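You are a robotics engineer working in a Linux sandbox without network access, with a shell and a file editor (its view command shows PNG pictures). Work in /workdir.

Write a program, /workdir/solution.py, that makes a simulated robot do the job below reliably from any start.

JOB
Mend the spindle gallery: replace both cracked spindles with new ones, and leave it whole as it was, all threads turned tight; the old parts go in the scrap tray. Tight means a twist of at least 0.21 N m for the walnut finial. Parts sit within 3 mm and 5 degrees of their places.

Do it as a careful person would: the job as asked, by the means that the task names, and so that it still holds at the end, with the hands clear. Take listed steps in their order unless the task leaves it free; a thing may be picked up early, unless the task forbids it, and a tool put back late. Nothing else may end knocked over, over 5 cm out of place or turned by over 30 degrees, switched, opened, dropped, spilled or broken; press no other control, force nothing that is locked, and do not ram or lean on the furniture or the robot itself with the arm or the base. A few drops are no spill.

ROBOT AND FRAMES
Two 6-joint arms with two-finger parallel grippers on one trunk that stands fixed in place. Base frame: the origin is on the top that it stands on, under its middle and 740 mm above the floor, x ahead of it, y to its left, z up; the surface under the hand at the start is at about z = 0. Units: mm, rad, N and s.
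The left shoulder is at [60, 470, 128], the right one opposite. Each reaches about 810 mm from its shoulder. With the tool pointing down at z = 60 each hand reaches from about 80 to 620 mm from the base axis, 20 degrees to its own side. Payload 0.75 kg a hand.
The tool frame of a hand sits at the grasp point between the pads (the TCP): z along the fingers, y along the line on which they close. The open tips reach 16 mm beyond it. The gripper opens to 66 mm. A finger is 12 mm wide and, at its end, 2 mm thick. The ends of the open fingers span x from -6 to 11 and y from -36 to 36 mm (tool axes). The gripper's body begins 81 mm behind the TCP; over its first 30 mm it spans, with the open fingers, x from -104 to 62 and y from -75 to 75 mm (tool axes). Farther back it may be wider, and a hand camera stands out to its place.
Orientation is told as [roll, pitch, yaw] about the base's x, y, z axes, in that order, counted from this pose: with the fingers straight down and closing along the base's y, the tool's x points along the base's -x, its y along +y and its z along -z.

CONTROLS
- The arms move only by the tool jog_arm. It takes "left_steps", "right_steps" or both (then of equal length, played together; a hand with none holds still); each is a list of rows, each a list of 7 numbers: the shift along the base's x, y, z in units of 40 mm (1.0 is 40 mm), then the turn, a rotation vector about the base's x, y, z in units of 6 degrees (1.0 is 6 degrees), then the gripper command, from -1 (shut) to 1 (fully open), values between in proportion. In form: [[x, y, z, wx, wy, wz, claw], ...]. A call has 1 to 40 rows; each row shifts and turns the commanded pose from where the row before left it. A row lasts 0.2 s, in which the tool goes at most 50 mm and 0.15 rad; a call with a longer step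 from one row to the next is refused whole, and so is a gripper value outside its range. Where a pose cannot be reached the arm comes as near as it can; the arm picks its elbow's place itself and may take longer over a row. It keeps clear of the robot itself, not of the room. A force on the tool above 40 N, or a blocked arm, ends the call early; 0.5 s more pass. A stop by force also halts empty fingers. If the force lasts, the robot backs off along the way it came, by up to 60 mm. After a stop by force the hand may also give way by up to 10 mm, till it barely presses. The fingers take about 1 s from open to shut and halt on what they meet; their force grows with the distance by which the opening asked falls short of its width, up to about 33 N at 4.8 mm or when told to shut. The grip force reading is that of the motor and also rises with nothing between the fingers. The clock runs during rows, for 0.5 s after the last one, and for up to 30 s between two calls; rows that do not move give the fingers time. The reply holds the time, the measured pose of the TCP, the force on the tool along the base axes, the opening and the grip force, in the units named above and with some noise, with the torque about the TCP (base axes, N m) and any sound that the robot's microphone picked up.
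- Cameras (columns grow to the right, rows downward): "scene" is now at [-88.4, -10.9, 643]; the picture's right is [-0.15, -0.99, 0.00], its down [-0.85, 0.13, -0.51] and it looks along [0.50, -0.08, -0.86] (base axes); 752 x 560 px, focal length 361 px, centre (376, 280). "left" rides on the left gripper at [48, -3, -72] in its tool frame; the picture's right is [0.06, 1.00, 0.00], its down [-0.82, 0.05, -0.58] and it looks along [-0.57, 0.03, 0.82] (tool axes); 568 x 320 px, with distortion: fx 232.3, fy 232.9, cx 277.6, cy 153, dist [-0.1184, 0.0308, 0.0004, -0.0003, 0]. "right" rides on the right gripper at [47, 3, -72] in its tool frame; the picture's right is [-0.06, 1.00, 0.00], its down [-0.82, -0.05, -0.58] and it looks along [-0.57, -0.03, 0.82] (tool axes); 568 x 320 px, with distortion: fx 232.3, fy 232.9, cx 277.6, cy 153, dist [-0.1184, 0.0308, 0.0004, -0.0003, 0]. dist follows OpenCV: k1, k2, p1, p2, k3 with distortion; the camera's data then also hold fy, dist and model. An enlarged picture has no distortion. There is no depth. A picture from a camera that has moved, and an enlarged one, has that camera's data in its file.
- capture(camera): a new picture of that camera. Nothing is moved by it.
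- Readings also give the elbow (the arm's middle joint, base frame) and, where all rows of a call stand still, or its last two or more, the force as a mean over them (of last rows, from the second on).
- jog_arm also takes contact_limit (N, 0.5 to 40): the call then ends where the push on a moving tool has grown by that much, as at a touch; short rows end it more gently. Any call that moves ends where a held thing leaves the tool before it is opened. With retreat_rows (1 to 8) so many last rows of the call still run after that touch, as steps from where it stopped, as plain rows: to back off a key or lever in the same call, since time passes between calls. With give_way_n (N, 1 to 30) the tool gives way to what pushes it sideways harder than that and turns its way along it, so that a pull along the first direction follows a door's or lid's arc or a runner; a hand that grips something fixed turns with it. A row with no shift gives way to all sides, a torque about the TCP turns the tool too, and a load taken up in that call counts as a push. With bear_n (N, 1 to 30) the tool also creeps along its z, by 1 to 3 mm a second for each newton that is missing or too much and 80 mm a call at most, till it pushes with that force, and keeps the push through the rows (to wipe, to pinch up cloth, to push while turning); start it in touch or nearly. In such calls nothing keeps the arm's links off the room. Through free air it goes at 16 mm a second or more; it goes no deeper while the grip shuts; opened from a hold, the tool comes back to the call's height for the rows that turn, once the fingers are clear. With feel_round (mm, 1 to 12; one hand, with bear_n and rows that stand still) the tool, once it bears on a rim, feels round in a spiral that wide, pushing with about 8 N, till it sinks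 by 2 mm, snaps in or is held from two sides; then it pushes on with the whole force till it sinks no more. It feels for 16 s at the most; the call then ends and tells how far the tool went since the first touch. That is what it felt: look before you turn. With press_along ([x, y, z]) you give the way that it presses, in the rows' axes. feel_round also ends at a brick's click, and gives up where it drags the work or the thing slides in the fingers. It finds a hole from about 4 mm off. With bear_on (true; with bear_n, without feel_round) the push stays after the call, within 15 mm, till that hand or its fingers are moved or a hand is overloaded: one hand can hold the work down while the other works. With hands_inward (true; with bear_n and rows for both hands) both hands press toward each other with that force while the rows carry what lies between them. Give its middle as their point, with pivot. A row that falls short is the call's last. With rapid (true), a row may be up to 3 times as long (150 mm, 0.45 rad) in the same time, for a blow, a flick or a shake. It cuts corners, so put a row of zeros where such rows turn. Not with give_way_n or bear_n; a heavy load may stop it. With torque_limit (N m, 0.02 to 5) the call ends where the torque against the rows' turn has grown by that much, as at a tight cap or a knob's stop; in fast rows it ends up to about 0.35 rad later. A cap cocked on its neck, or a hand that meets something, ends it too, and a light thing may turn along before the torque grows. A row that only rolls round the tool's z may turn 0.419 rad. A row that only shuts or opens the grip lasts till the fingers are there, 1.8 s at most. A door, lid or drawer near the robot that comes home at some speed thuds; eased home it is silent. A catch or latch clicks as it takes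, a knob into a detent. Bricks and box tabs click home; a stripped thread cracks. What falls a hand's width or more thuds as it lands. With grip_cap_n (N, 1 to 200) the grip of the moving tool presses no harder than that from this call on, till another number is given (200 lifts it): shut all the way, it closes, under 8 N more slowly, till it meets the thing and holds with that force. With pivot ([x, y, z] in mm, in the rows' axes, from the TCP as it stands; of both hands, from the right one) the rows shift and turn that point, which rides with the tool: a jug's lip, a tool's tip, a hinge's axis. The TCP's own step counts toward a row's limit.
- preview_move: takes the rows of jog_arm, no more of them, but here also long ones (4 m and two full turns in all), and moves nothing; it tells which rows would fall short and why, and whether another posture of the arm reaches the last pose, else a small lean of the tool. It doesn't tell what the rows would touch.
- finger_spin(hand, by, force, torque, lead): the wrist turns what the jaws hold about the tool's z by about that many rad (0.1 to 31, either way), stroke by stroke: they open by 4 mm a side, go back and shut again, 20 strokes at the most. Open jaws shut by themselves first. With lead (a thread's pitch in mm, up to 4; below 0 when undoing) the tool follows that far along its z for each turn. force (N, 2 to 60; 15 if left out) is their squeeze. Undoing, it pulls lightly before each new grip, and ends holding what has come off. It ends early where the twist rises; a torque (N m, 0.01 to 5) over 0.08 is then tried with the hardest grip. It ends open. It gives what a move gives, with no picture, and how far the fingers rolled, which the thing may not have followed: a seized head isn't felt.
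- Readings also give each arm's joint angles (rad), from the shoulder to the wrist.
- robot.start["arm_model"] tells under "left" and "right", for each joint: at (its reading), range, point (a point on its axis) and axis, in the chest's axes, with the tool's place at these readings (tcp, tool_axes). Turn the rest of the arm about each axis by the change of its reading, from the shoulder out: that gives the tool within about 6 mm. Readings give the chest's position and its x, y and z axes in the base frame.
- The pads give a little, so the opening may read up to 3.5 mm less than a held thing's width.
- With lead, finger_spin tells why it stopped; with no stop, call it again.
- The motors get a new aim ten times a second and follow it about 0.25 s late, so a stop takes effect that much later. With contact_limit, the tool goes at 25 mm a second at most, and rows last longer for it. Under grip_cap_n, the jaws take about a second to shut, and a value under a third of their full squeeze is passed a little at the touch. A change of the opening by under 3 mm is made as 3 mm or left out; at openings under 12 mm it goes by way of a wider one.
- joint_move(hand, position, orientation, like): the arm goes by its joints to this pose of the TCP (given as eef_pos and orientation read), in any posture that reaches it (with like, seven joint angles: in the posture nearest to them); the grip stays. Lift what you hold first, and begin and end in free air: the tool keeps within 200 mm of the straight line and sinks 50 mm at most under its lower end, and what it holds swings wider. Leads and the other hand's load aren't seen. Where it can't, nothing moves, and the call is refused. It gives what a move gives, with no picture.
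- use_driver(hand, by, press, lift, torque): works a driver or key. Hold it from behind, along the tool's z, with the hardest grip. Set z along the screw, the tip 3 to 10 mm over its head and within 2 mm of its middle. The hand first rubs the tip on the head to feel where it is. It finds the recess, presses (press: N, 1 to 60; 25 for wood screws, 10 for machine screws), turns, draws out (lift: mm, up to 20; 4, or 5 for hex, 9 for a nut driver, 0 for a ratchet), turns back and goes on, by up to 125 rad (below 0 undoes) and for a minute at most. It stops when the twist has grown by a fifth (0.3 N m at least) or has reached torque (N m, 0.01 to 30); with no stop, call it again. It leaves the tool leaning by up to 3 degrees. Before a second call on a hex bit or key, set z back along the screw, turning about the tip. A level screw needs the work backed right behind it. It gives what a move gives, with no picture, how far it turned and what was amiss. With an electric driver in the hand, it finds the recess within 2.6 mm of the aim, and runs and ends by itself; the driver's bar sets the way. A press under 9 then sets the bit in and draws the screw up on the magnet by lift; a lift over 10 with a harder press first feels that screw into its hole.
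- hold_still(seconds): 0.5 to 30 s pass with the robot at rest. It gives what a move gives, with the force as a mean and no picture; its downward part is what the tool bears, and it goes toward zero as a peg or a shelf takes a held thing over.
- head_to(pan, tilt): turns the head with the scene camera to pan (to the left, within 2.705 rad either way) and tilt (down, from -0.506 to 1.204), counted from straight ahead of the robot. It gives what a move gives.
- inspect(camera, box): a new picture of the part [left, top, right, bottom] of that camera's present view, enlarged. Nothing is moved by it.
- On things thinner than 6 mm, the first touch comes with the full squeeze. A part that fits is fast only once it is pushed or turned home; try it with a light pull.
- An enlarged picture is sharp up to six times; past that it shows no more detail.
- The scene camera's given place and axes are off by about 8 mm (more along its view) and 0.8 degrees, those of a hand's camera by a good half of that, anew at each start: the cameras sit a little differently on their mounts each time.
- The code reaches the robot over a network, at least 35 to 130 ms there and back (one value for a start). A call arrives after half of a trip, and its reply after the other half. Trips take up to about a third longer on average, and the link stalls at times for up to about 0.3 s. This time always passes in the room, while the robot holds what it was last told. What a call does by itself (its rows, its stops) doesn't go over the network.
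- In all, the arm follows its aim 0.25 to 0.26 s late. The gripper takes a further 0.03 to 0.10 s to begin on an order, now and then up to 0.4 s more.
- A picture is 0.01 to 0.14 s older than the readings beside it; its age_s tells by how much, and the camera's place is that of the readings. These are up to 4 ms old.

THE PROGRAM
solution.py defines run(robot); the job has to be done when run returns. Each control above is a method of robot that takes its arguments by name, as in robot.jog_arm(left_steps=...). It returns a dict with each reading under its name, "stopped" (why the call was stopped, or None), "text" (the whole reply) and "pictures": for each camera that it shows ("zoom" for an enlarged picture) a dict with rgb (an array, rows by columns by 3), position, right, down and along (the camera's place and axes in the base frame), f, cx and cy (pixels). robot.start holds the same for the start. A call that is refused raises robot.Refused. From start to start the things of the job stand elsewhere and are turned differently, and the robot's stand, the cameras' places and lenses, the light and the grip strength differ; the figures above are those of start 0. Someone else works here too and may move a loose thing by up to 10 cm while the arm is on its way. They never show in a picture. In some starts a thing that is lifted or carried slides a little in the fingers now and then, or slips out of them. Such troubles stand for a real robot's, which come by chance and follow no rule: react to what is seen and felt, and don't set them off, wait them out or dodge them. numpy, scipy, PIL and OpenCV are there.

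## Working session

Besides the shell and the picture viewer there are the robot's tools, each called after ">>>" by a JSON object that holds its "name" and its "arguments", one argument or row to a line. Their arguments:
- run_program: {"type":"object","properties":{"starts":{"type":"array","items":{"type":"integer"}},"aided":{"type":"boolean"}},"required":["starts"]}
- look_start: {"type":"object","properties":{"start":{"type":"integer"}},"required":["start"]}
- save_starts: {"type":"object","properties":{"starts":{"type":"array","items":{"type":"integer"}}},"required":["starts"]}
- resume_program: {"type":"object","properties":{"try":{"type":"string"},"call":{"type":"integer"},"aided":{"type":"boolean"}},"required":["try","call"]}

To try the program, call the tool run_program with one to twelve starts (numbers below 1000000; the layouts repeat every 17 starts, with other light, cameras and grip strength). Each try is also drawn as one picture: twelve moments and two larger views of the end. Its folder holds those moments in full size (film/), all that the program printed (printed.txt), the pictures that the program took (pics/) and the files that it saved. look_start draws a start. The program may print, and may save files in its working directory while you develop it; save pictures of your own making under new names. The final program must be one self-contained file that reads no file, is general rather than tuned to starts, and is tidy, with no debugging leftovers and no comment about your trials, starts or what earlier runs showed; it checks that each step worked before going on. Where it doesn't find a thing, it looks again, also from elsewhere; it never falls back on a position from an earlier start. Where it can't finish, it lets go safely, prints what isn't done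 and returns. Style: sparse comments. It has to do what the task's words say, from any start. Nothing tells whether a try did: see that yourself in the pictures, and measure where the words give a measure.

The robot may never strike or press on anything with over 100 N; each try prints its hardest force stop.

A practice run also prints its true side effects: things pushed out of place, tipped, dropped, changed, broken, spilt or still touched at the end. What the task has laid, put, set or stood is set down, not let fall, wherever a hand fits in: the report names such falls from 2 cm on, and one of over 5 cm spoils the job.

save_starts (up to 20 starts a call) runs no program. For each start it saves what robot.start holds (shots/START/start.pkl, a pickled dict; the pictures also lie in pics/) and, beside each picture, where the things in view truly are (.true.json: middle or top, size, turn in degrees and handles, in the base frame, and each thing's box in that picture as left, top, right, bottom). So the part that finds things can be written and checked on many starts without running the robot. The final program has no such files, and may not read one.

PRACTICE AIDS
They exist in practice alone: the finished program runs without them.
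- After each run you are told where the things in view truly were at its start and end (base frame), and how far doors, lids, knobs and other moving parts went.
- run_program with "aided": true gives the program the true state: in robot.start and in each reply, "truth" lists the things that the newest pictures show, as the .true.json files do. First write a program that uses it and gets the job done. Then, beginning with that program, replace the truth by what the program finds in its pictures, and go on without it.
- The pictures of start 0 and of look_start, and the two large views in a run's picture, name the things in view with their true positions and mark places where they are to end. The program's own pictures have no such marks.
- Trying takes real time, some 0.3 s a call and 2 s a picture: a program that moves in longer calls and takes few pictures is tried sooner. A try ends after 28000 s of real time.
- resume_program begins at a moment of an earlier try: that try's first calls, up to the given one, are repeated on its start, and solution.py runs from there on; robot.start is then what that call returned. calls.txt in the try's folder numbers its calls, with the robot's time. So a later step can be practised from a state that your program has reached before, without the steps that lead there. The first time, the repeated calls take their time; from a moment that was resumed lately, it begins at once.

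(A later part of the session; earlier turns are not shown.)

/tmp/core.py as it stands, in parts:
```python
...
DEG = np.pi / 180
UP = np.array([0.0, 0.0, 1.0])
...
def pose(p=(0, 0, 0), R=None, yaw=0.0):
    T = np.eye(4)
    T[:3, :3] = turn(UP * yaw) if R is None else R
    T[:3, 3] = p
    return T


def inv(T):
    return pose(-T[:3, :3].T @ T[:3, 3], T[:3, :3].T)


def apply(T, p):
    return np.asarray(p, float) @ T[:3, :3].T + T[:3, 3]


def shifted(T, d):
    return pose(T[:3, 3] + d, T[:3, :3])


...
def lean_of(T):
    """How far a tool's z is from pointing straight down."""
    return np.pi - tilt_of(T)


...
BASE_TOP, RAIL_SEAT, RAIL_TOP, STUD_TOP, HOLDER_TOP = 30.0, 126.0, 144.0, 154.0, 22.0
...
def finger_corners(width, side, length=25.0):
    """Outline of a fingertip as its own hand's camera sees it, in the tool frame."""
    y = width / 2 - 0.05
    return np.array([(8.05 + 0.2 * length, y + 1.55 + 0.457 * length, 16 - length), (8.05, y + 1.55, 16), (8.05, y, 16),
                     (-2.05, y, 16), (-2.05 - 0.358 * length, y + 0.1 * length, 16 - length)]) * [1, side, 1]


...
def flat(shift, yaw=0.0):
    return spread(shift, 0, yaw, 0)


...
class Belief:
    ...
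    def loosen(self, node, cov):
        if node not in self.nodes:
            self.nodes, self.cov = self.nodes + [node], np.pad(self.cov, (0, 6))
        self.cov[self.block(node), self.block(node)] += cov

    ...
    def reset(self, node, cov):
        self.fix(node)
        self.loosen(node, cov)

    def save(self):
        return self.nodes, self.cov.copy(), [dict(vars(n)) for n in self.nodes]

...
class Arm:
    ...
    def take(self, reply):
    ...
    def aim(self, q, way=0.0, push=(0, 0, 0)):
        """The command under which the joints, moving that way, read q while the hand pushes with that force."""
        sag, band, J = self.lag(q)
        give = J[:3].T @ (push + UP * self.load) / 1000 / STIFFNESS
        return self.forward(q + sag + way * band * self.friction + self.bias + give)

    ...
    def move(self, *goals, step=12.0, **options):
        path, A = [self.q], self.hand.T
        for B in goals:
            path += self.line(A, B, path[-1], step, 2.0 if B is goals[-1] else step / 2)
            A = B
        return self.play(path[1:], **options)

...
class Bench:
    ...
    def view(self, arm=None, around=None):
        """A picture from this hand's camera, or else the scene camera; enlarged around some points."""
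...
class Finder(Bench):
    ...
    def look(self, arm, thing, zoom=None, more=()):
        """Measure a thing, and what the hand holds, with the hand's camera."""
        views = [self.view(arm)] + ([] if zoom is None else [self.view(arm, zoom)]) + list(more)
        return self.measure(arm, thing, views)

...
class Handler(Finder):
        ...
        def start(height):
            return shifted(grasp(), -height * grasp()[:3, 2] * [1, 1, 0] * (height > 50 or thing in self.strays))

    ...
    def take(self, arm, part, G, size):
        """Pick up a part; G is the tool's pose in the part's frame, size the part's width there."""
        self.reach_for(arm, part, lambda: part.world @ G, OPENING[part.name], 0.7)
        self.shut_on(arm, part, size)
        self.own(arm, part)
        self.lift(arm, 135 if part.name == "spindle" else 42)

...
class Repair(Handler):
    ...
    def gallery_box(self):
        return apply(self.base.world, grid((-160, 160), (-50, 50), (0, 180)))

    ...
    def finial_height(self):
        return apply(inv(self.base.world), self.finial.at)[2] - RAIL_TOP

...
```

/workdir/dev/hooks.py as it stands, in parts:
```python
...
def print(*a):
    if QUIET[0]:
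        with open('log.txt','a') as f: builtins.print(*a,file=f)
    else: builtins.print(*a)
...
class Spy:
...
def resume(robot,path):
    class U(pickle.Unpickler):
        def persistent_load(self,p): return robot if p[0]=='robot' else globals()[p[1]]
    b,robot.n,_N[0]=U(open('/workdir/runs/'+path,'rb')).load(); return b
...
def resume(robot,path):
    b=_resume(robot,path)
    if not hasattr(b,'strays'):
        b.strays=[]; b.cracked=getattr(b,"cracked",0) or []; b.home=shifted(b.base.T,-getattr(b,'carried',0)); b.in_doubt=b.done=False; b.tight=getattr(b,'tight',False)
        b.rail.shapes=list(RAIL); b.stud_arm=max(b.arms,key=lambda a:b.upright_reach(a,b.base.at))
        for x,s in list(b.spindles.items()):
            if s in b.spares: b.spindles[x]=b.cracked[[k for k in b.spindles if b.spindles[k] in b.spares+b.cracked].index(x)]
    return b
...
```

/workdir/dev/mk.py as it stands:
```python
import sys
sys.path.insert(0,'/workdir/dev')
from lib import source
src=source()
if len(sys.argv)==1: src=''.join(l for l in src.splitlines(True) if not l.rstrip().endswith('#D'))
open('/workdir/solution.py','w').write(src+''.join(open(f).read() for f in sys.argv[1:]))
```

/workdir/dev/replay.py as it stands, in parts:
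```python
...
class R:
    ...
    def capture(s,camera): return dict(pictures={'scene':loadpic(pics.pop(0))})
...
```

View /tmp/b.png

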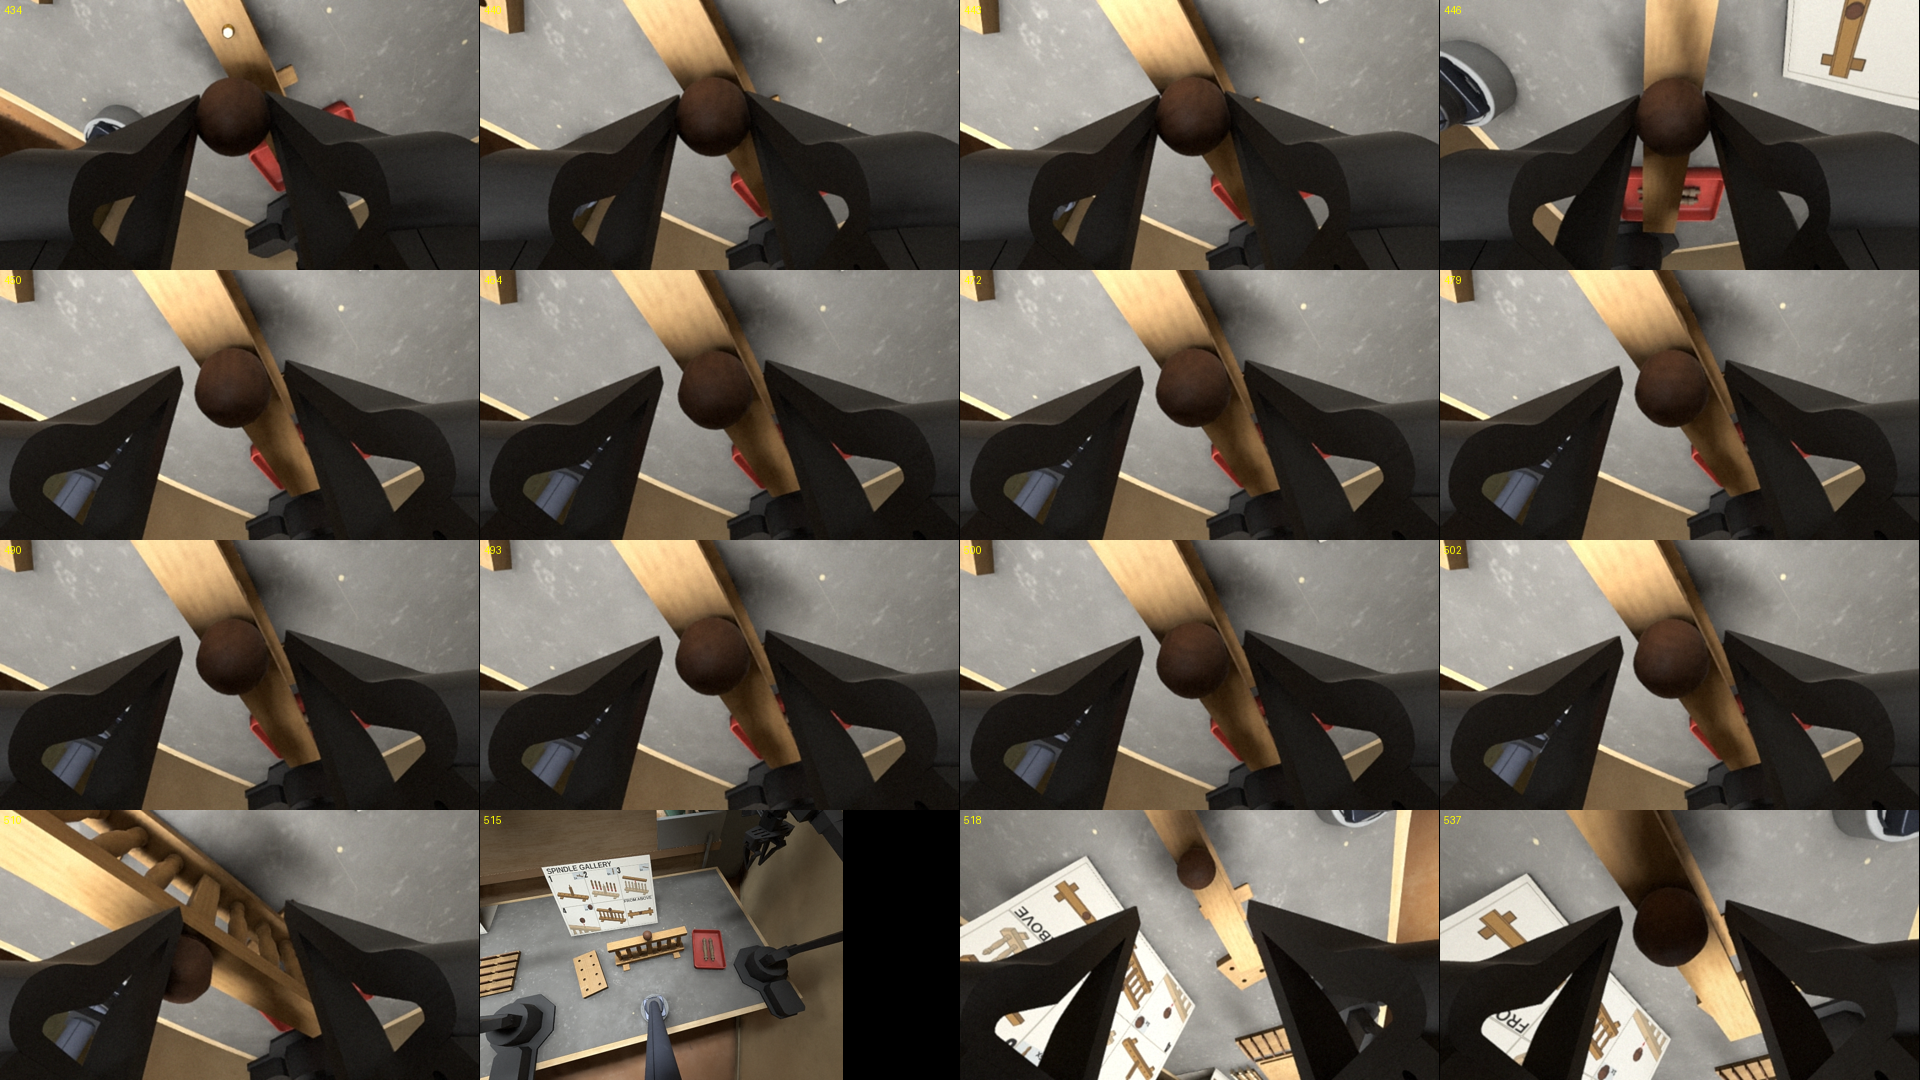

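View /tmp/a.png

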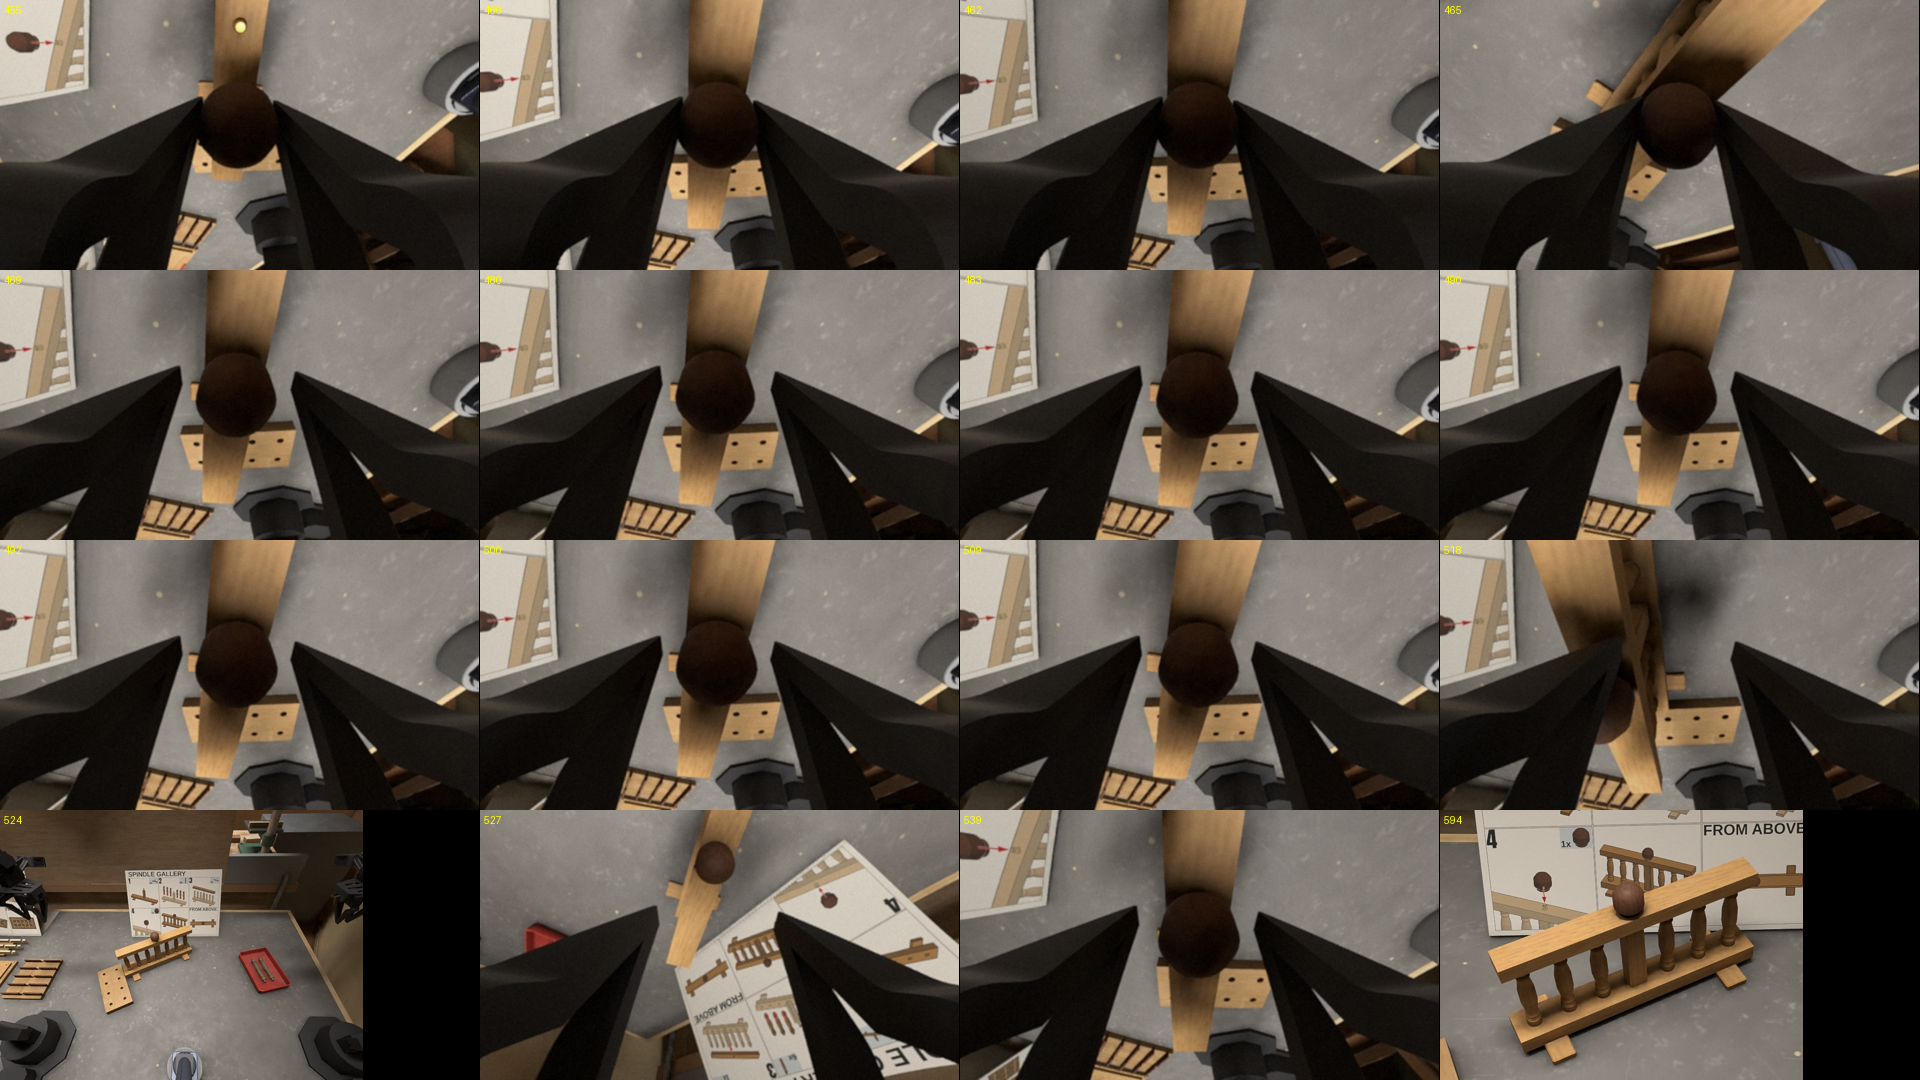

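```bash
cd /workdir/runs && for d in 074_start6011 074_start6016; do echo $d; awk '$1>405' $d/calls.txt | awk '{printf "%s:%s(%.1f) ", $1, substr($4,1,3), $2-p; p=$2}' | cut -c1-1700; echo; done; python3 - <<'EOF'
import glob,os
for d,n in (('074_start6011',510),('074_start6016',518)):
    pics=sorted(glob.glob('/workdir/runs/%s/pics/*.png'%d))[3:]
    k=[i for i,p in enumerate(pics) if os.path.basename(p).startswith('%03d'%n)][0]
    calls=[l.split() for l in open('/workdir/runs/%s/calls.txt'%d) if l.split()[3] in('capture','inspect')]
    print(d,len(pics),len(calls),calls[k-1],calls[k])
EOF
```

```text
074_start6011
406:jog(834.5) 407:jog(1.9) 408:jog(6.8) 409:jog(1.9) 410:jog(1.2) 411:jog(4.0) 412:cap(0.2) 413:jog(2.1) 414:jog(1.4) 415:jog(1.8) 416:jog(6.1) 417:jog(1.8) 418:jog(1.2) 419:jog(4.0) 420:cap(0.1) 421:jog(1.7) 422:jog(1.8) 423:jog(6.0) 424:jog(1.8) 425:jog(1.2) 426:jog(4.1) 427:cap(0.1) 428:jog(2.2) 429:jog(1.8) 430:jog(1.8) 431:jog(1.5) 432:jog(1.8) 433:jog(5.6) 434:jog(1.9) 435:jog(1.2) 436:jog(4.0) 437:cap(0.1) 438:jog(2.3) 439:jog(1.8) 440:cap(0.1) 441:jog(1.6) 442:jog(1.8) 443:jog(8.5) 444:jog(1.8) 445:jog(1.4) 446:jog(3.0) 447:cap(0.1) 448:jog(2.4) 449:cap(0.1) 450:jog(1.6) 451:jog(1.9) 452:jog(8.4) 453:jog(1.8) 454:jog(1.2) 455:jog(3.0) 456:cap(0.1) 457:jog(6.6) 458:jog(4.0) 459:jog(8.8) 460:jog(3.0) 461:cap(0.1) 462:jog(3.4) 463:jog(5.1) 464:cap(0.2) 465:jog(3.3) 466:cap(0.1) 467:jog(4.1) 468:cap(0.1) 469:jog(2.2) 470:jog(2.1) 471:jog(2.0) 472:cap(0.1) 473:jog(2.8) 474:cap(0.1) 475:jog(2.1) 476:jog(2.0) 477:jog(1.4) 478:jog(1.9) 479:jog(6.7) 480:jog(1.9) 481:jog(1.2) 482:jog(1.4) 483:cap(0.1) 484:jog(2.3) 485:jog(2.0) 486:jog(2.0) 487:jog(1.8) 488:jog(1.5) 489:jog(1.8) 490:jog(1.2) 491:jog(1.2) 492:jog(1.2) 493:jog(1.3) 494:jog(1.2) 495:jog(1.2) 496:jog(1.2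) 497:jog(1.2) 498:jog(1.3) 499:jog(1.8) 500:jog(1.8) 501:jog(5.0) 502:jog(6.0) 503:joi(0.9) 504:ins(0.1) 

074_start6016
406:jog(830.2) 407:jog(2.0) 408:cap(0.1) 409:jog(3.1) 410:cap(0.1) 411:jog(1.9) 412:jog(6.8) 413:cap(0.1) 414:jog(2.1) 415:jog(1.6) 416:jog(4.0) 417:cap(0.0) 418:jog(2.3) 419:jog(1.7) 420:jog(1.8) 421:jog(1.4) 422:jog(1.7) 423:jog(7.6) 424:jog(1.8) 425:jog(2.0) 426:jog(3.9) 427:cap(0.1) 428:jog(2.3) 429:jog(1.8) 430:cap(0.0) 431:jog(1.6) 432:jog(1.8) 433:jog(7.1) 434:jog(1.8) 435:jog(2.0) 436:jog(4.0) 437:cap(0.0) 438:jog(2.3) 439:cap(0.0) 440:jog(1.6) 441:jog(1.8) 442:jog(6.7) 443:jog(1.8) 444:jog(1.6) 445:jog(3.9) 446:cap(0.1) 447:jog(2.4) 448:jog(1.7) 449:jog(1.4) 450:jog(1.8) 451:jog(6.7) 452:jog(1.8) 453:jog(1.4) 454:jog(4.0) 455:cap(0.0) 456:jog(2.1) 457:jog(1.8) 458:jog(1.4) 459:jog(1.7) 460:jog(8.4) 461:jog(1.7) 462:jog(1.2) 463:jog(3.0) 464:cap(0.0) 465:jog(6.3) 466:jog(4.2) 467:jog(7.1) 468:joi(0.7) 469:cap(0.1) 470:jog(3.4) 471:jog(4.3) 472:cap(0.0) 473:jog(3.3) 474:cap(0.0) 475:jog(3.8) 476:cap(0.1) 477:jog(2.2) 478:cap(0.0) 479:jog(2.8) 480:cap(0.1) 481:jog(2.1) 482:jog(2.0) 483:jog(1.8) 484:cap(0.0) 485:jog(1.6) 486:jog(1.8) 487:jog(8.3) 488:jog(1.8) 489:jog(2.0) 490:jog(3.0) 491:cap(0.0) 492:jog(2.3) 493:jog(1.8) 494:jog(1.7) 495:jog(1.4) 496:jog(1.8) 497:jog(6.2) 498:jog(1.7) 499:jog(1.2) 500:jog(1.4) 501:cap(0.0) 502:jog(2.1) 503:jog(1.8) 504:jog(1.9) 505:jog(2.0) 506:jog(1.7) 507:jog(1.8) 508:jog(1.4) 509:jog(1.7) 510:jog(1.2) 511:jog(1.2) 512:jog(1.1) 513:jog(1.2) 514:jog(1.1) 515:jog(1.2) 516:jog(1.2) 517:jog(1.3) 518:jog(1.8) 519:jog(4.8) 520:jog(1.2) 521:jog(3.0) 522:joi(0.7) 523:cap(0.1) 524:jog(3.4) 525:cap(0.0) 526:jog(3.8) 527:cap(0.1) 528:jog(1.6) 529:jog(2.5) 530:jog(5.6) 531:jog(5.0) 532:jog(3.7) 533:jog(2.5) 534:jog(4.7)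 535:cap(0.1) 536:jog(

074_start6011 132 132 ['449', '932.5', 's', 'capture'] ['456', '950.5', 's', 'capture']
074_start6016 139 139 ['455', '939.7', 's', 'capture'] ['464', '961.0', 's', 'capture']
```

```bash
cd /workdir && cat > solution.py <<'EOF'
def run(robot):
    s = robot.start
    print(s["text"][:1200])
    for cam in ("right", "left", "scene"):
        r = robot.capture(camera=cam)
        for t in r.get("truth") or []:
            if any(n in t["name"] for n in ("rail base", "finial")):
                print(cam, t["name"], t.get("centre"), t.get("yaw"), t.get("tilt"))
EOF
```

```text
(no output)
```

>>> {"name": "resume_program", "arguments": {
  "try": "074_start6011",
  "call": 452,
  "aided": true
}}

```text
start 6011: the program ran to its end; ended at 945 s after 3 calls; force stops 0; side effects: gallery finial is still touched; picture: runs/076_start6011/film.png
truly, at the start (base frame, mm): oak rail base middle [278.0, -22.0, 77.0], turned -111.0 degrees; oak spindle middle [322.0, 96.0, 78.0], turned -111.0 degrees; oak spindle middle [130.0, 240.0, 70.0], turned -76.0 degrees; oak spindle middle [293.0, 18.0, 78.0], turned -111.0 degrees; oak spindle middle [142.0, 191.0, 70.0], turned -76.0 degrees; oak spindle middle [249.0, -100.0, 78.0], turned -111.0 degrees; oak spindle middle [234.0, -140.0, 78.0], turned -111.0 degrees; oak handrail middle [278.0, -22.0, 135.0], turned -111.0 degrees; walnut finial middle [278.0, -22.0, 161.0], turned -111.0 degrees; cracked spindle middle [308.0, 57.0, 78.0], turned -111.0 degrees; cracked spindle middle [264.0, -61.0, 78.0], turned -111.0 degrees; scrap tray top [194.0, -283.0, 4.0], turned -106.0 degrees; leaflet middle [502.0, 106.0, 133.0], turned -93.0 degrees; scrap tray middle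 [194.0, -283.0, 15.0], turned -106.0 degrees; spindle holder middle [203.0, 233.0, 11.0], turned -76.0 degrees
truly, at the end (base frame, mm): oak rail base middle [265.0, -34.0, 77.0], turned -110.0 degrees; oak spindle middle [308.0, 85.0, 78.0], turned -110.0 degrees; oak spindle middle [294.0, 45.0, 78.0], turned -73.0 degrees; oak spindle middle [279.0, 6.0, 78.0], turned -110.0 degrees; oak spindle middle [251.0, -73.0, 78.0], turned -93.0 degrees; oak spindle middle [237.0, -112.0, 78.0], turned -110.0 degrees; oak spindle middle [222.0, -152.0, 78.0], turned -110.0 degrees; oak handrail middle [265.0, -34.0, 135.0], turned -110.0 degrees; walnut finial middle [265.0, -34.0, 161.0], turned -59.0 degrees; cracked spindle middle [197.0, -272.0, 13.0], turned 74.0 degrees; cracked spindle middle [189.0, -300.0, 13.0], turned -106.0 degrees; scrap tray top [194.0, -283.0, 4.0], turned -106.0 degrees; leaflet middle [502.0, 106.0, 133.0], turned -93.0 degrees; scrap tray middle [194.0, -283.0, 15.0], turned -106.0 degrees; spindle holder middle [203.0, 233.0, 11.0], turned -77.0 degrees; walnut brace middle [295.0, 575.0, 18.0], turned -90.0 degrees
t: 944.4
left_eef_pos: [300.0, 437.9, 322.0]
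left_orientation: [-0.017, 0.096, -0.145]
left_force: [0.5, 0.2, -0.4]
left_mean force: [-0.14, -0.1, -0.13]
left_torque: [0.03, -0.03, -0.02]
left_width: 35.7
left_finger_force: 0.1
left_joint angles: [0.12, -0.279, 0.0, 1.553, 0.017, 1.965, -0.019]
left_elbow: [35.1, 472.9, 433.0]
right_eef_pos: [263.2, -25.0, 163.8]
right_orientation: [-0.017, -0.056, 0.328]
right_force: [3.6, 4.3, 6.6]
right_mean force: [2.44, 2.65, 6.15]
right_torque: [-0.02, 0.22, 0.03]
right_width: 30.9
right_finger_force: 33.0
right_joint angles: [1.164, 0.45, 0.0, 1.148, -0.054, 1.518, 0.84]
right_elbow: [133.0, -301.1, 371.8]
right joints allow a turn about the tool's z of: [2.094, -3.84]
chest position: [-0.0, -0.3, 127.8]
chest axes: [[1.0, 0.0, 0.0], [0.0, 1.0, 0.0], [0.0, 0.0, 1.0]]
head pan, tilt: [-0.22, 1.038]
right oak rail base [265.0, -34.0, 77.0] -110.0 0
right walnut finial [265.0, -34.0, 161.0] -59.0 0
left oak rail base [265.0, -34.0, 77.0] -110.0 0
left walnut finial [265.0, -34.0, 161.0] -59.0 0
scene oak rail base [265.0, -34.0, 77.0] -110.0 0
scene walnut finial [265.0, -34.0, 161.0] -59.0 0
```

>>> {"name": "resume_program", "arguments": {
  "try": "074_start6011",
  "call": 454,
  "aided": true
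}}

```text
start 6011: the program ran to its end; ended at 948 s after 3 calls; force stops 0; side effects: gallery finial is still touched; picture: runs/077_start6011/film.png
truly, at the start (base frame, mm): oak rail base middle [278.0, -22.0, 77.0], turned -111.0 degrees; oak spindle middle [322.0, 96.0, 78.0], turned -111.0 degrees; oak spindle middle [130.0, 240.0, 70.0], turned -76.0 degrees; oak spindle middle [293.0, 18.0, 78.0], turned -111.0 degrees; oak spindle middle [142.0, 191.0, 70.0], turned -76.0 degrees; oak spindle middle [249.0, -100.0, 78.0], turned -111.0 degrees; oak spindle middle [234.0, -140.0, 78.0], turned -111.0 degrees; oak handrail middle [278.0, -22.0, 135.0], turned -111.0 degrees; walnut finial middle [278.0, -22.0, 161.0], turned -111.0 degrees; cracked spindle middle [308.0, 57.0, 78.0], turned -111.0 degrees; cracked spindle middle [264.0, -61.0, 78.0], turned -111.0 degrees; scrap tray top [194.0, -283.0, 4.0], turned -106.0 degrees; leaflet middle [502.0, 106.0, 133.0], turned -93.0 degrees; scrap tray middle [194.0, -283.0, 15.0], turned -106.0 degrees; spindle holder middle [203.0, 233.0, 11.0], turned -76.0 degrees
truly, at the end (base frame, mm): oak rail base middle [268.0, -42.0, 77.0], turned -110.0 degrees; oak spindle middle [312.0, 76.0, 78.0], turned -110.0 degrees; oak spindle middle [297.0, 37.0, 78.0], turned -73.0 degrees; oak spindle middle [283.0, -3.0, 78.0], turned -110.0 degrees; oak spindle middle [254.0, -82.0, 78.0], turned -93.0 degrees; oak spindle middle [239.0, -121.0, 78.0], turned -110.0 degrees; oak spindle middle [225.0, -160.0, 78.0], turned -110.0 degrees; oak handrail middle [268.0, -42.0, 135.0], turned -110.0 degrees; walnut finial middle [268.0, -42.0, 161.0], turned -59.0 degrees; cracked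 spindle middle [197.0, -272.0, 13.0], turned 74.0 degrees; cracked spindle middle [189.0, -300.0, 13.0], turned -106.0 degrees; scrap tray top [194.0, -283.0, 4.0], turned -106.0 degrees; leaflet middle [502.0, 106.0, 133.0], turned -93.0 degrees; scrap tray middle [194.0, -283.0, 15.0], turned -106.0 degrees; spindle holder middle [203.0, 233.0, 11.0], turned -77.0 degrees; walnut brace middle [295.0, 575.0, 18.0], turned -90.0 degrees
t: 947.4
left_eef_pos: [300.0, 437.9, 322.0]
left_orientation: [-0.017, 0.096, -0.145]
left_force: [0.5, 0.2, -0.4]
left_mean force: [-0.11, -0.07, -0.11]
left_torque: [0.03, -0.03, -0.02]
left_width: 35.7
left_finger_force: 0.1
left_joint angles: [0.12, -0.279, 0.0, 1.553, 0.017, 1.965, -0.019]
left_elbow: [35.1, 472.9, 433.0]
right_eef_pos: [263.8, -24.1, 163.9]
right_orientation: [-0.014, -0.059, 0.328]
right_force: [1.7, 2.5, -0.1]
right_mean force: [0.48, 1.1, -0.69]
right_torque: [-0.16, 0.15, -0.04]
right_width: 52.0
right_finger_force: 0.0
right_joint angles: [1.164, 0.452, 0.0, 1.148, -0.054, 1.513, 0.84]
right_elbow: [133.0, -301.1, 371.8]
right joints allow a turn about the tool's z of: [2.094, -3.84]
chest position: [-0.0, -0.3, 127.8]
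chest axes: [[1.0, 0.0, 0.0], [0.0, 1.0, 0.0], [0.0, 0.0, 1.0]]
head pan, tilt: [-0.22, 1.038]
right oak rail base [268.0, -42.0, 77.0] -110.0 0
right walnut finial [268.0, -42.0, 161.0] -59.0 0
left oak rail base [268.0, -42.0, 77.0] -110.0 0
left walnut finial [268.0, -42.0, 161.0] -59.0 0
scene oak rail base [268.0, -42.0, 77.0] -110.0 0
scene walnut finial [268.0, -42.0, 161.0] -59.0 0
```

```bash
cd /workdir/runs && ls 076_start6011/pics | tail -8; python3 - <<'EOF'
from PIL import Image
import glob
W=Image.new('RGB',(1700,1000))
for i,d in enumerate(('076_start6011','077_start6011')):
    f=sorted(glob.glob(d+'/pics/*_right.png'))[-1]
    im=Image.open(f).convert('RGB').crop((140,20,420,220)).resize((840,600),Image.BICUBIC); W.paste(im,(850*i,0))
    f=sorted(glob.glob(d+'/pics/*_scene.png'))[-1]
    im=Image.open(f).convert('RGB').crop((250,130,530,263)).resize((840,400),Image.BICUBIC); W.paste(im,(850*i,600))
W.save('/tmp/a.png')
EOF
```

```text
508_right.json
508_right.png
509_left.json
509_left.png
510_scene.json
510_scene.png
```

View /tmp/a.png

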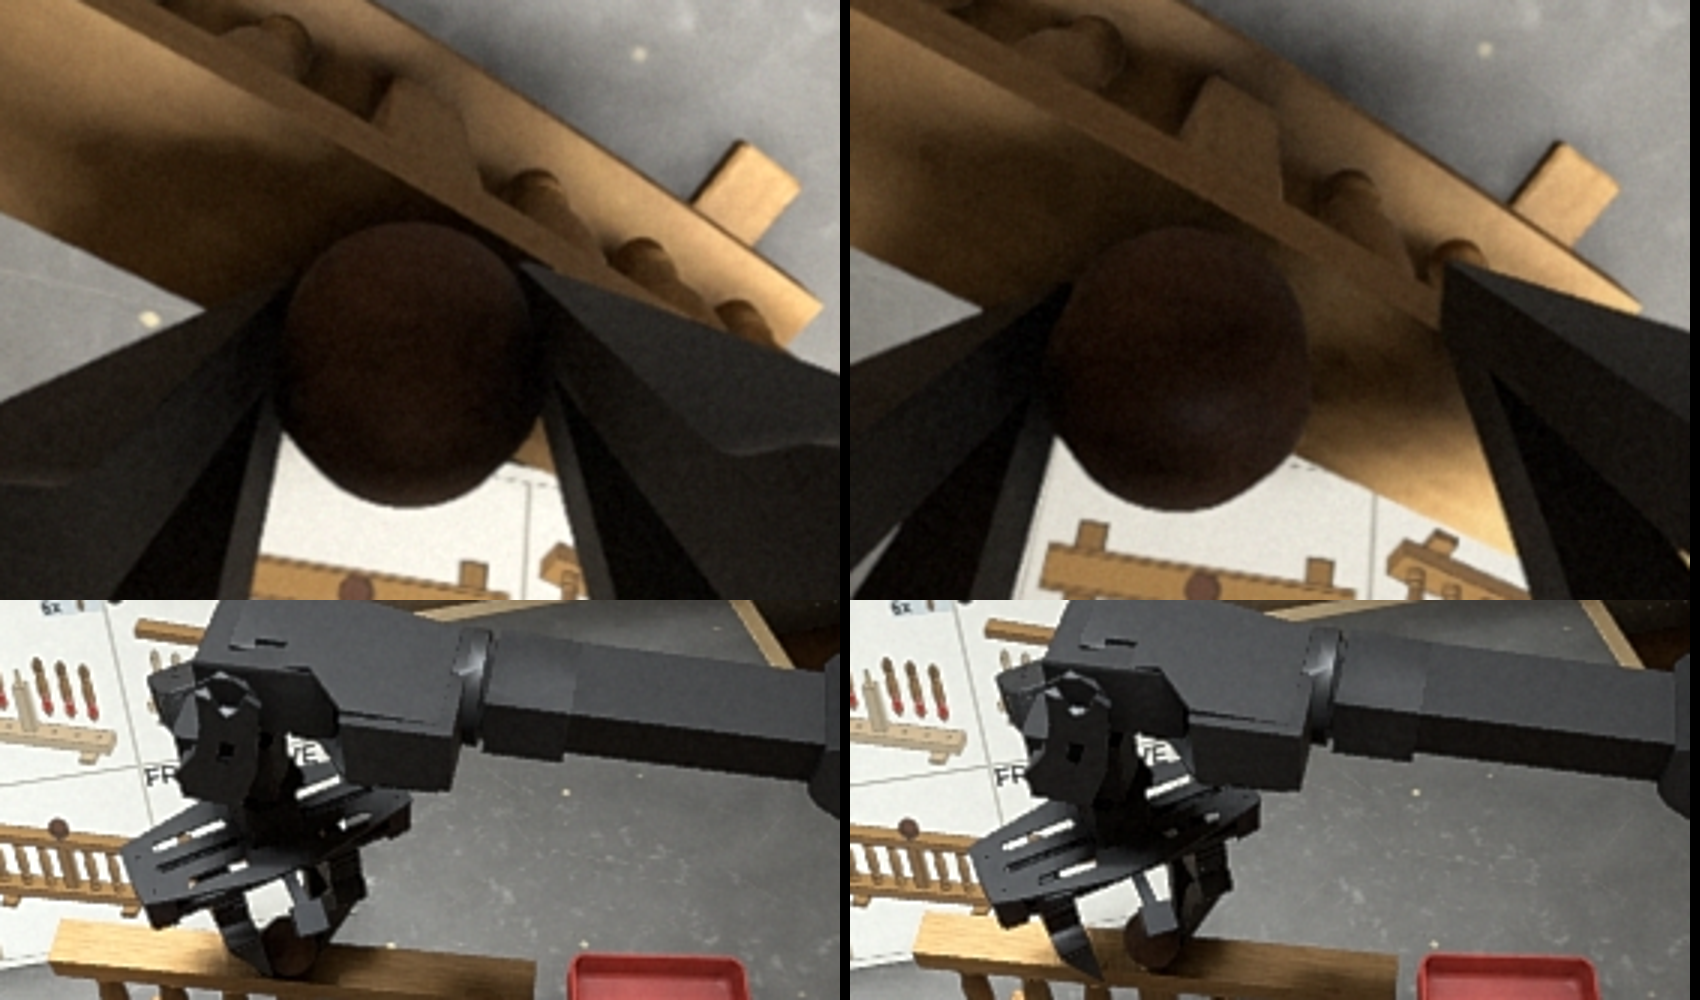

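```bash
cd /workdir && ls runs/075_start6011/ck_* | tail -5; cat dev/res.py; cat > /tmp/p.py <<'EOF'
def run(robot):
    robot=Spy(robot); import glob
    b=resume(robot,'075_start6011/'+os.path.basename(sorted(glob.glob('/workdir/runs/075_start6011/ck_*screw_down*'))[0]))
    arm=b.right; arm.take(robot.start); b.left.take(robot.start); arm.command=arm.aim(arm.q); arm.claw=2*52/66-1
    b.base.T=pose([268,-42,0],yaw=-110*DEG); b.finial.T=pose(UP*(RAIL_TOP+0.3)); b.belief.reset(b.base,flat(1,1))
    def rep(tag):
        b.belief.loosen(b.base,flat(4,2)); ok=b.look(arm,b.finial,more=[b.view(around=b.gallery_box())])
        B=inv(b.base.world)@arm.hand.T
        tips=[apply(B,finger_corners(arm.width,s)[2:4]) for s in(1,-1)]
        builtins.print(tag,ok,'tcp',B[:3,3],'lean %.1f'%(lean_of(B)/DEG),'tips',np.vstack(tips).round(1).tolist(),'F',arm.force,'fin %.1f'%b.finial_height())
        for t in robot.truth:
            if 'rail base' in t['name']: builtins.print('   true',t['centre'],t['yaw'],t['tilt'])
    rep('now')
    d=np.array([0.34,-0.94,0])
    arm.move(shifted(arm.hand.T,d*5),step=1.5,learn=False); rep('away5')
    arm.move(shifted(arm.hand.T,UP*4),step=1.5,learn=False); rep('up4')
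    arm.move(shifted(arm.hand.T,d*5),step=1.5,learn=False); rep('away5')
EOF
python3 dev/mk.py dev/hooks.py /tmp/p.py
```

```text
runs/075_start6011/ck_340_seat_rail.pkl
runs/075_start6011/ck_380_pick_up.pkl
runs/075_start6011/ck_389_start_thread.pkl
runs/075_start6011/ck_420_screw_down.pkl
runs/075_start6011/ck_510_check_result.pkl
_say=say
def say(*a):
    if a[0] in('TROUBLE','GIVING UP','FAILED','LOST'): builtins.print(' '.join(str(x) for x in a)[:110])
    print(*a)
def run(robot):
    robot=Spy(robot); b=resume(robot,'@@')
    staged(b,Repair.work)
```

>>> {"name": "resume_program", "arguments": {
  "try": "074_start6011",
  "call": 454,
  "aided": true
}}

```text
start 6011: the program ran to its end; ended at 960 s after 11 calls; force stops 0; side effects: none; picture: runs/078_start6011/film.png
truly, at the start (base frame, mm): oak rail base middle [278.0, -22.0, 77.0], turned -111.0 degrees; oak spindle middle [322.0, 96.0, 78.0], turned -111.0 degrees; oak spindle middle [130.0, 240.0, 70.0], turned -76.0 degrees; oak spindle middle [293.0, 18.0, 78.0], turned -111.0 degrees; oak spindle middle [142.0, 191.0, 70.0], turned -76.0 degrees; oak spindle middle [249.0, -100.0, 78.0], turned -111.0 degrees; oak spindle middle [234.0, -140.0, 78.0], turned -111.0 degrees; oak handrail middle [278.0, -22.0, 135.0], turned -111.0 degrees; walnut finial middle [278.0, -22.0, 161.0], turned -111.0 degrees; cracked spindle middle [308.0, 57.0, 78.0], turned -111.0 degrees; cracked spindle middle [264.0, -61.0, 78.0], turned -111.0 degrees; scrap tray top [194.0, -283.0, 4.0], turned -106.0 degrees; leaflet middle [502.0, 106.0, 133.0], turned -93.0 degrees; scrap tray middle [194.0, -283.0, 15.0], turned -106.0 degrees; spindle holder middle [203.0, 233.0, 11.0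], turned -76.0 degrees
truly, at the end (base frame, mm): oak rail base middle [268.0, -42.0, 77.0], turned -110.0 degrees; oak spindle middle [312.0, 76.0, 78.0], turned -110.0 degrees; oak spindle middle [297.0, 36.0, 78.0], turned -73.0 degrees; oak spindle middle [283.0, -3.0, 78.0], turned -110.0 degrees; oak spindle middle [254.0, -82.0, 78.0], turned -93.0 degrees; oak spindle middle [239.0, -121.0, 78.0], turned -110.0 degrees; oak spindle middle [225.0, -161.0, 78.0], turned -110.0 degrees; oak handrail middle [268.0, -43.0, 135.0], turned -110.0 degrees; walnut finial middle [268.0, -42.0, 161.0], turned -59.0 degrees; cracked spindle middle [197.0, -272.0, 13.0], turned 74.0 degrees; cracked spindle middle [189.0, -300.0, 13.0], turned -106.0 degrees; scrap tray top [194.0, -283.0, 4.0], turned -106.0 degrees; leaflet middle [502.0, 106.0, 133.0], turned -93.0 degrees; scrap tray middle [194.0, -283.0, 15.0], turned -106.0 degrees; spindle holder middle [203.0, 233.0, 11.0], turned -77.0 degrees; walnut brace middle [295.0, 575.0, 18.0], turned -90.0 degrees
now True tcp [ -8.41  -5.24 164.35] lean 0.2 tips [[-25.4, -26.3, 148.3], [-31.1, -18.0, 148.3], [17.7, 2.6, 148.4], [12.0, 10.9, 148.4]] F [ 0.48  1.1  -0.69] fin 0.1
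   true [268.0, -42.0, 77.0] -110.0 0
away5 True tcp [ -6.82  -0.92 162.33] lean 0.4 tips [[-23.8, -22.0, 146.2], [-29.5, -13.6, 146.2], [19.3, 6.9, 146.5], [13.7, 15.3, 146.5]] F [-0.6 -1.1 -1.1] fin 0.1
   true [268.0, -42.0, 77.0] -110.0 0
up4 True tcp [ -7.72  -0.92 168.09] lean 0.4 tips [[-24.8, -22.0, 152.0], [-30.4, -13.6, 152.0], [18.3, 7.0, 152.1], [12.7, 15.3, 152.2]] F [-3.6 -7.7 -5.2] fin 0.1
   true [268.0, -42.0, 77.0] -110.0 0
away5 True tcp [ -4.68   3.55 163.78] lean 0.6 tips [[-21.7, -17.4, 147.5], [-27.3, -9.0, 147.5], [21.5, 11.4, 148.0], [15.9, 19.8, 148.1]] F [-2.  -4.1 -3.6] fin 0.1
   true [268.0, -42.0, 77.0] -110.0 0
```

```bash
cd /workdir && cat > solution.py <<'EOF'
import numpy as np
def run(robot):
    def rep(tag, r):
        c = robot.capture(camera="right")
        g = [(t["centre"], t["yaw"], t["tilt"]) for t in c["truth"] if "rail base" in t["name"] or "finial" in t["name"]]
        print(tag, r["right_eef_pos"], r["right_joint angles"][6], r["right_width"], r["right_finger_force"], r["right_force"], r["right_torque"], g)
    w = robot.start["right_width"]
    rep("start", robot.start)
    claw = 2 * 52 / 66 - 1
    if w < 40:
        for w in (33, 37, 42, 47, 52):
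            rep("open", robot.jog_arm(right_steps=[[0] * 6 + [2 * w / 66 - 1]] * 2))
    o = robot.start["right_orientation"]
    from scipy.spatial.transform import Rotation
    z = -Rotation.from_euler("xyz", o).as_matrix()[:, 2]
    for k in range(9):
        rep("roll", robot.jog_arm(right_steps=[[0, 0, 0, *(-z * 0.37 / np.radians(6)), claw]]))
EOF
```

```text
(no output)
```

>>> {"name": "resume_program", "arguments": {
  "try": "074_start6011",
  "call": 454,
  "aided": true
}}

```text
start 6011: the program ran to its end; ended at 957 s after 19 calls; force stops 0; side effects: none; picture: runs/079_start6011/film.png
truly, at the start (base frame, mm): oak rail base middle [278.0, -22.0, 77.0], turned -111.0 degrees; oak spindle middle [322.0, 96.0, 78.0], turned -111.0 degrees; oak spindle middle [130.0, 240.0, 70.0], turned -76.0 degrees; oak spindle middle [293.0, 18.0, 78.0], turned -111.0 degrees; oak spindle middle [142.0, 191.0, 70.0], turned -76.0 degrees; oak spindle middle [249.0, -100.0, 78.0], turned -111.0 degrees; oak spindle middle [234.0, -140.0, 78.0], turned -111.0 degrees; oak handrail middle [278.0, -22.0, 135.0], turned -111.0 degrees; walnut finial middle [278.0, -22.0, 161.0], turned -111.0 degrees; cracked spindle middle [308.0, 57.0, 78.0], turned -111.0 degrees; cracked spindle middle [264.0, -61.0, 78.0], turned -111.0 degrees; scrap tray top [194.0, -283.0, 4.0], turned -106.0 degrees; leaflet middle [502.0, 106.0, 133.0], turned -93.0 degrees; scrap tray middle [194.0, -283.0, 15.0], turned -106.0 degrees; spindle holder middle [203.0, 233.0, 11.0], turned -76.0 degrees
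truly, at the end (base frame, mm): oak rail base middle [276.0, -36.0, 77.0], turned -106.0 degrees; oak spindle middle [312.0, 85.0, 78.0], turned -107.0 degrees; oak spindle middle [300.0, 44.0, 78.0], turned -69.0 degrees; oak spindle middle [288.0, 4.0, 78.0], turned -106.0 degrees; oak spindle middle [264.0, -76.0, 78.0], turned -89.0 degrees; oak spindle middle [252.0, -117.0, 78.0], turned -107.0 degrees; oak spindle middle [240.0, -157.0, 78.0], turned -107.0 degrees; oak handrail middle [276.0, -36.0, 135.0], turned -106.0 degrees; walnut finial middle [276.0, -36.0, 161.0], turned -43.0 degrees; cracked spindle middle [197.0, -272.0, 13.0], turned 74.0 degrees; cracked spindle middle [189.0, -300.0, 13.0], turned -106.0 degrees; scrap tray top [194.0, -283.0, 4.0], turned -106.0 degrees; leaflet middle [502.0, 106.0, 133.0], turned -93.0 degrees; scrap tray middle [194.0, -283.0, 15.0], turned -106.0 degrees; spindle holder middle [203.0, 233.0, 11.0], turned -77.0 degrees; walnut brace middle [295.0, 575.0, 18.0], turned -90.0 degrees
start [263.8, -24.1, 163.9] 0.84 52.0 0.0 [1.7, 2.5, -0.1] [-0.16, 0.15, -0.04] [([268.0, -42.0, 77.0], -110.0, 0), ([268.0, -42.0, 161.0], -59.0, 0)]
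roll [262.7, -24.1, 164.5] 0.475 52.0 0.3 [-5.4, -11.1, -6.3] [0.32, -0.08, -0.01] [([275.0, -38.0, 77.0], -107.0, 0), ([275.0, -38.0, 161.0], -56.0, 0)]
roll [264.2, -24.8, 166.8] 0.103 52.0 0.5 [-3.7, -9.7, -3.7] [0.2, -0.08, -0.04] [([276.0, -36.0, 77.0], -106.0, 0), ([276.0, -36.0, 161.0], -47.0, 0)]
roll [264.4, -25.5, 169.6] -0.274 52.0 0.0 [-3.2, -6.4, -1.0] [-0.02, -0.07, 0.0] [([276.0, -36.0, 77.0], -106.0, 0), ([276.0, -36.0, 161.0], -43.0, 0)]
roll [264.4, -25.3, 169.4] -0.644 52.0 0.0 [-4.5, -12.2, -3.8] [0.23, -0.1, 0.01] [([276.0, -36.0, 77.0], -106.0, 0), ([276.0, -36.0, 161.0], -43.0, 0)]
roll [263.8, -24.7, 169.6] -1.011 52.0 0.0 [-4.2, -7.7, -1.2] [-0.01, -0.06, -0.02] [([276.0, -36.0, 77.0], -106.0, 0), ([276.0, -36.0, 161.0], -43.0, 0)]
roll [264.9, -25.6, 169.1] -1.379 52.0 0.1 [-4.5, -9.2, -2.4] [0.15, 0.02, -0.03] [([276.0, -36.0, 77.0], -106.0, 0), ([276.0, -36.0, 161.0], -43.0, 0)]
roll [264.7, -25.3, 169.6] -1.751 52.0 0.1 [-3.9, -11.1, -3.3] [0.11, 0.01, 0.0] [([276.0, -36.0, 77.0], -106.0, 0), ([276.0, -36.0, 161.0], -43.0, 0)]
roll [264.9, -24.8, 170.1] -2.114 52.0 0.1 [-5.0, -12.2, -4.5] [0.25, -0.03, 0.0] [([276.0, -36.0, 77.0], -106.0, 0), ([276.0, -36.0, 161.0], -43.0, 0)]
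roll [264.9, -24.3, 170.3] -2.478 52.0 0.1 [1.5, 2.8, 3.2] [-0.24, 0.15, -0.01] [([276.0, -36.0, 77.0], -106.0, 0), ([276.0, -36.0, 161.0], -43.0, 0)]
```

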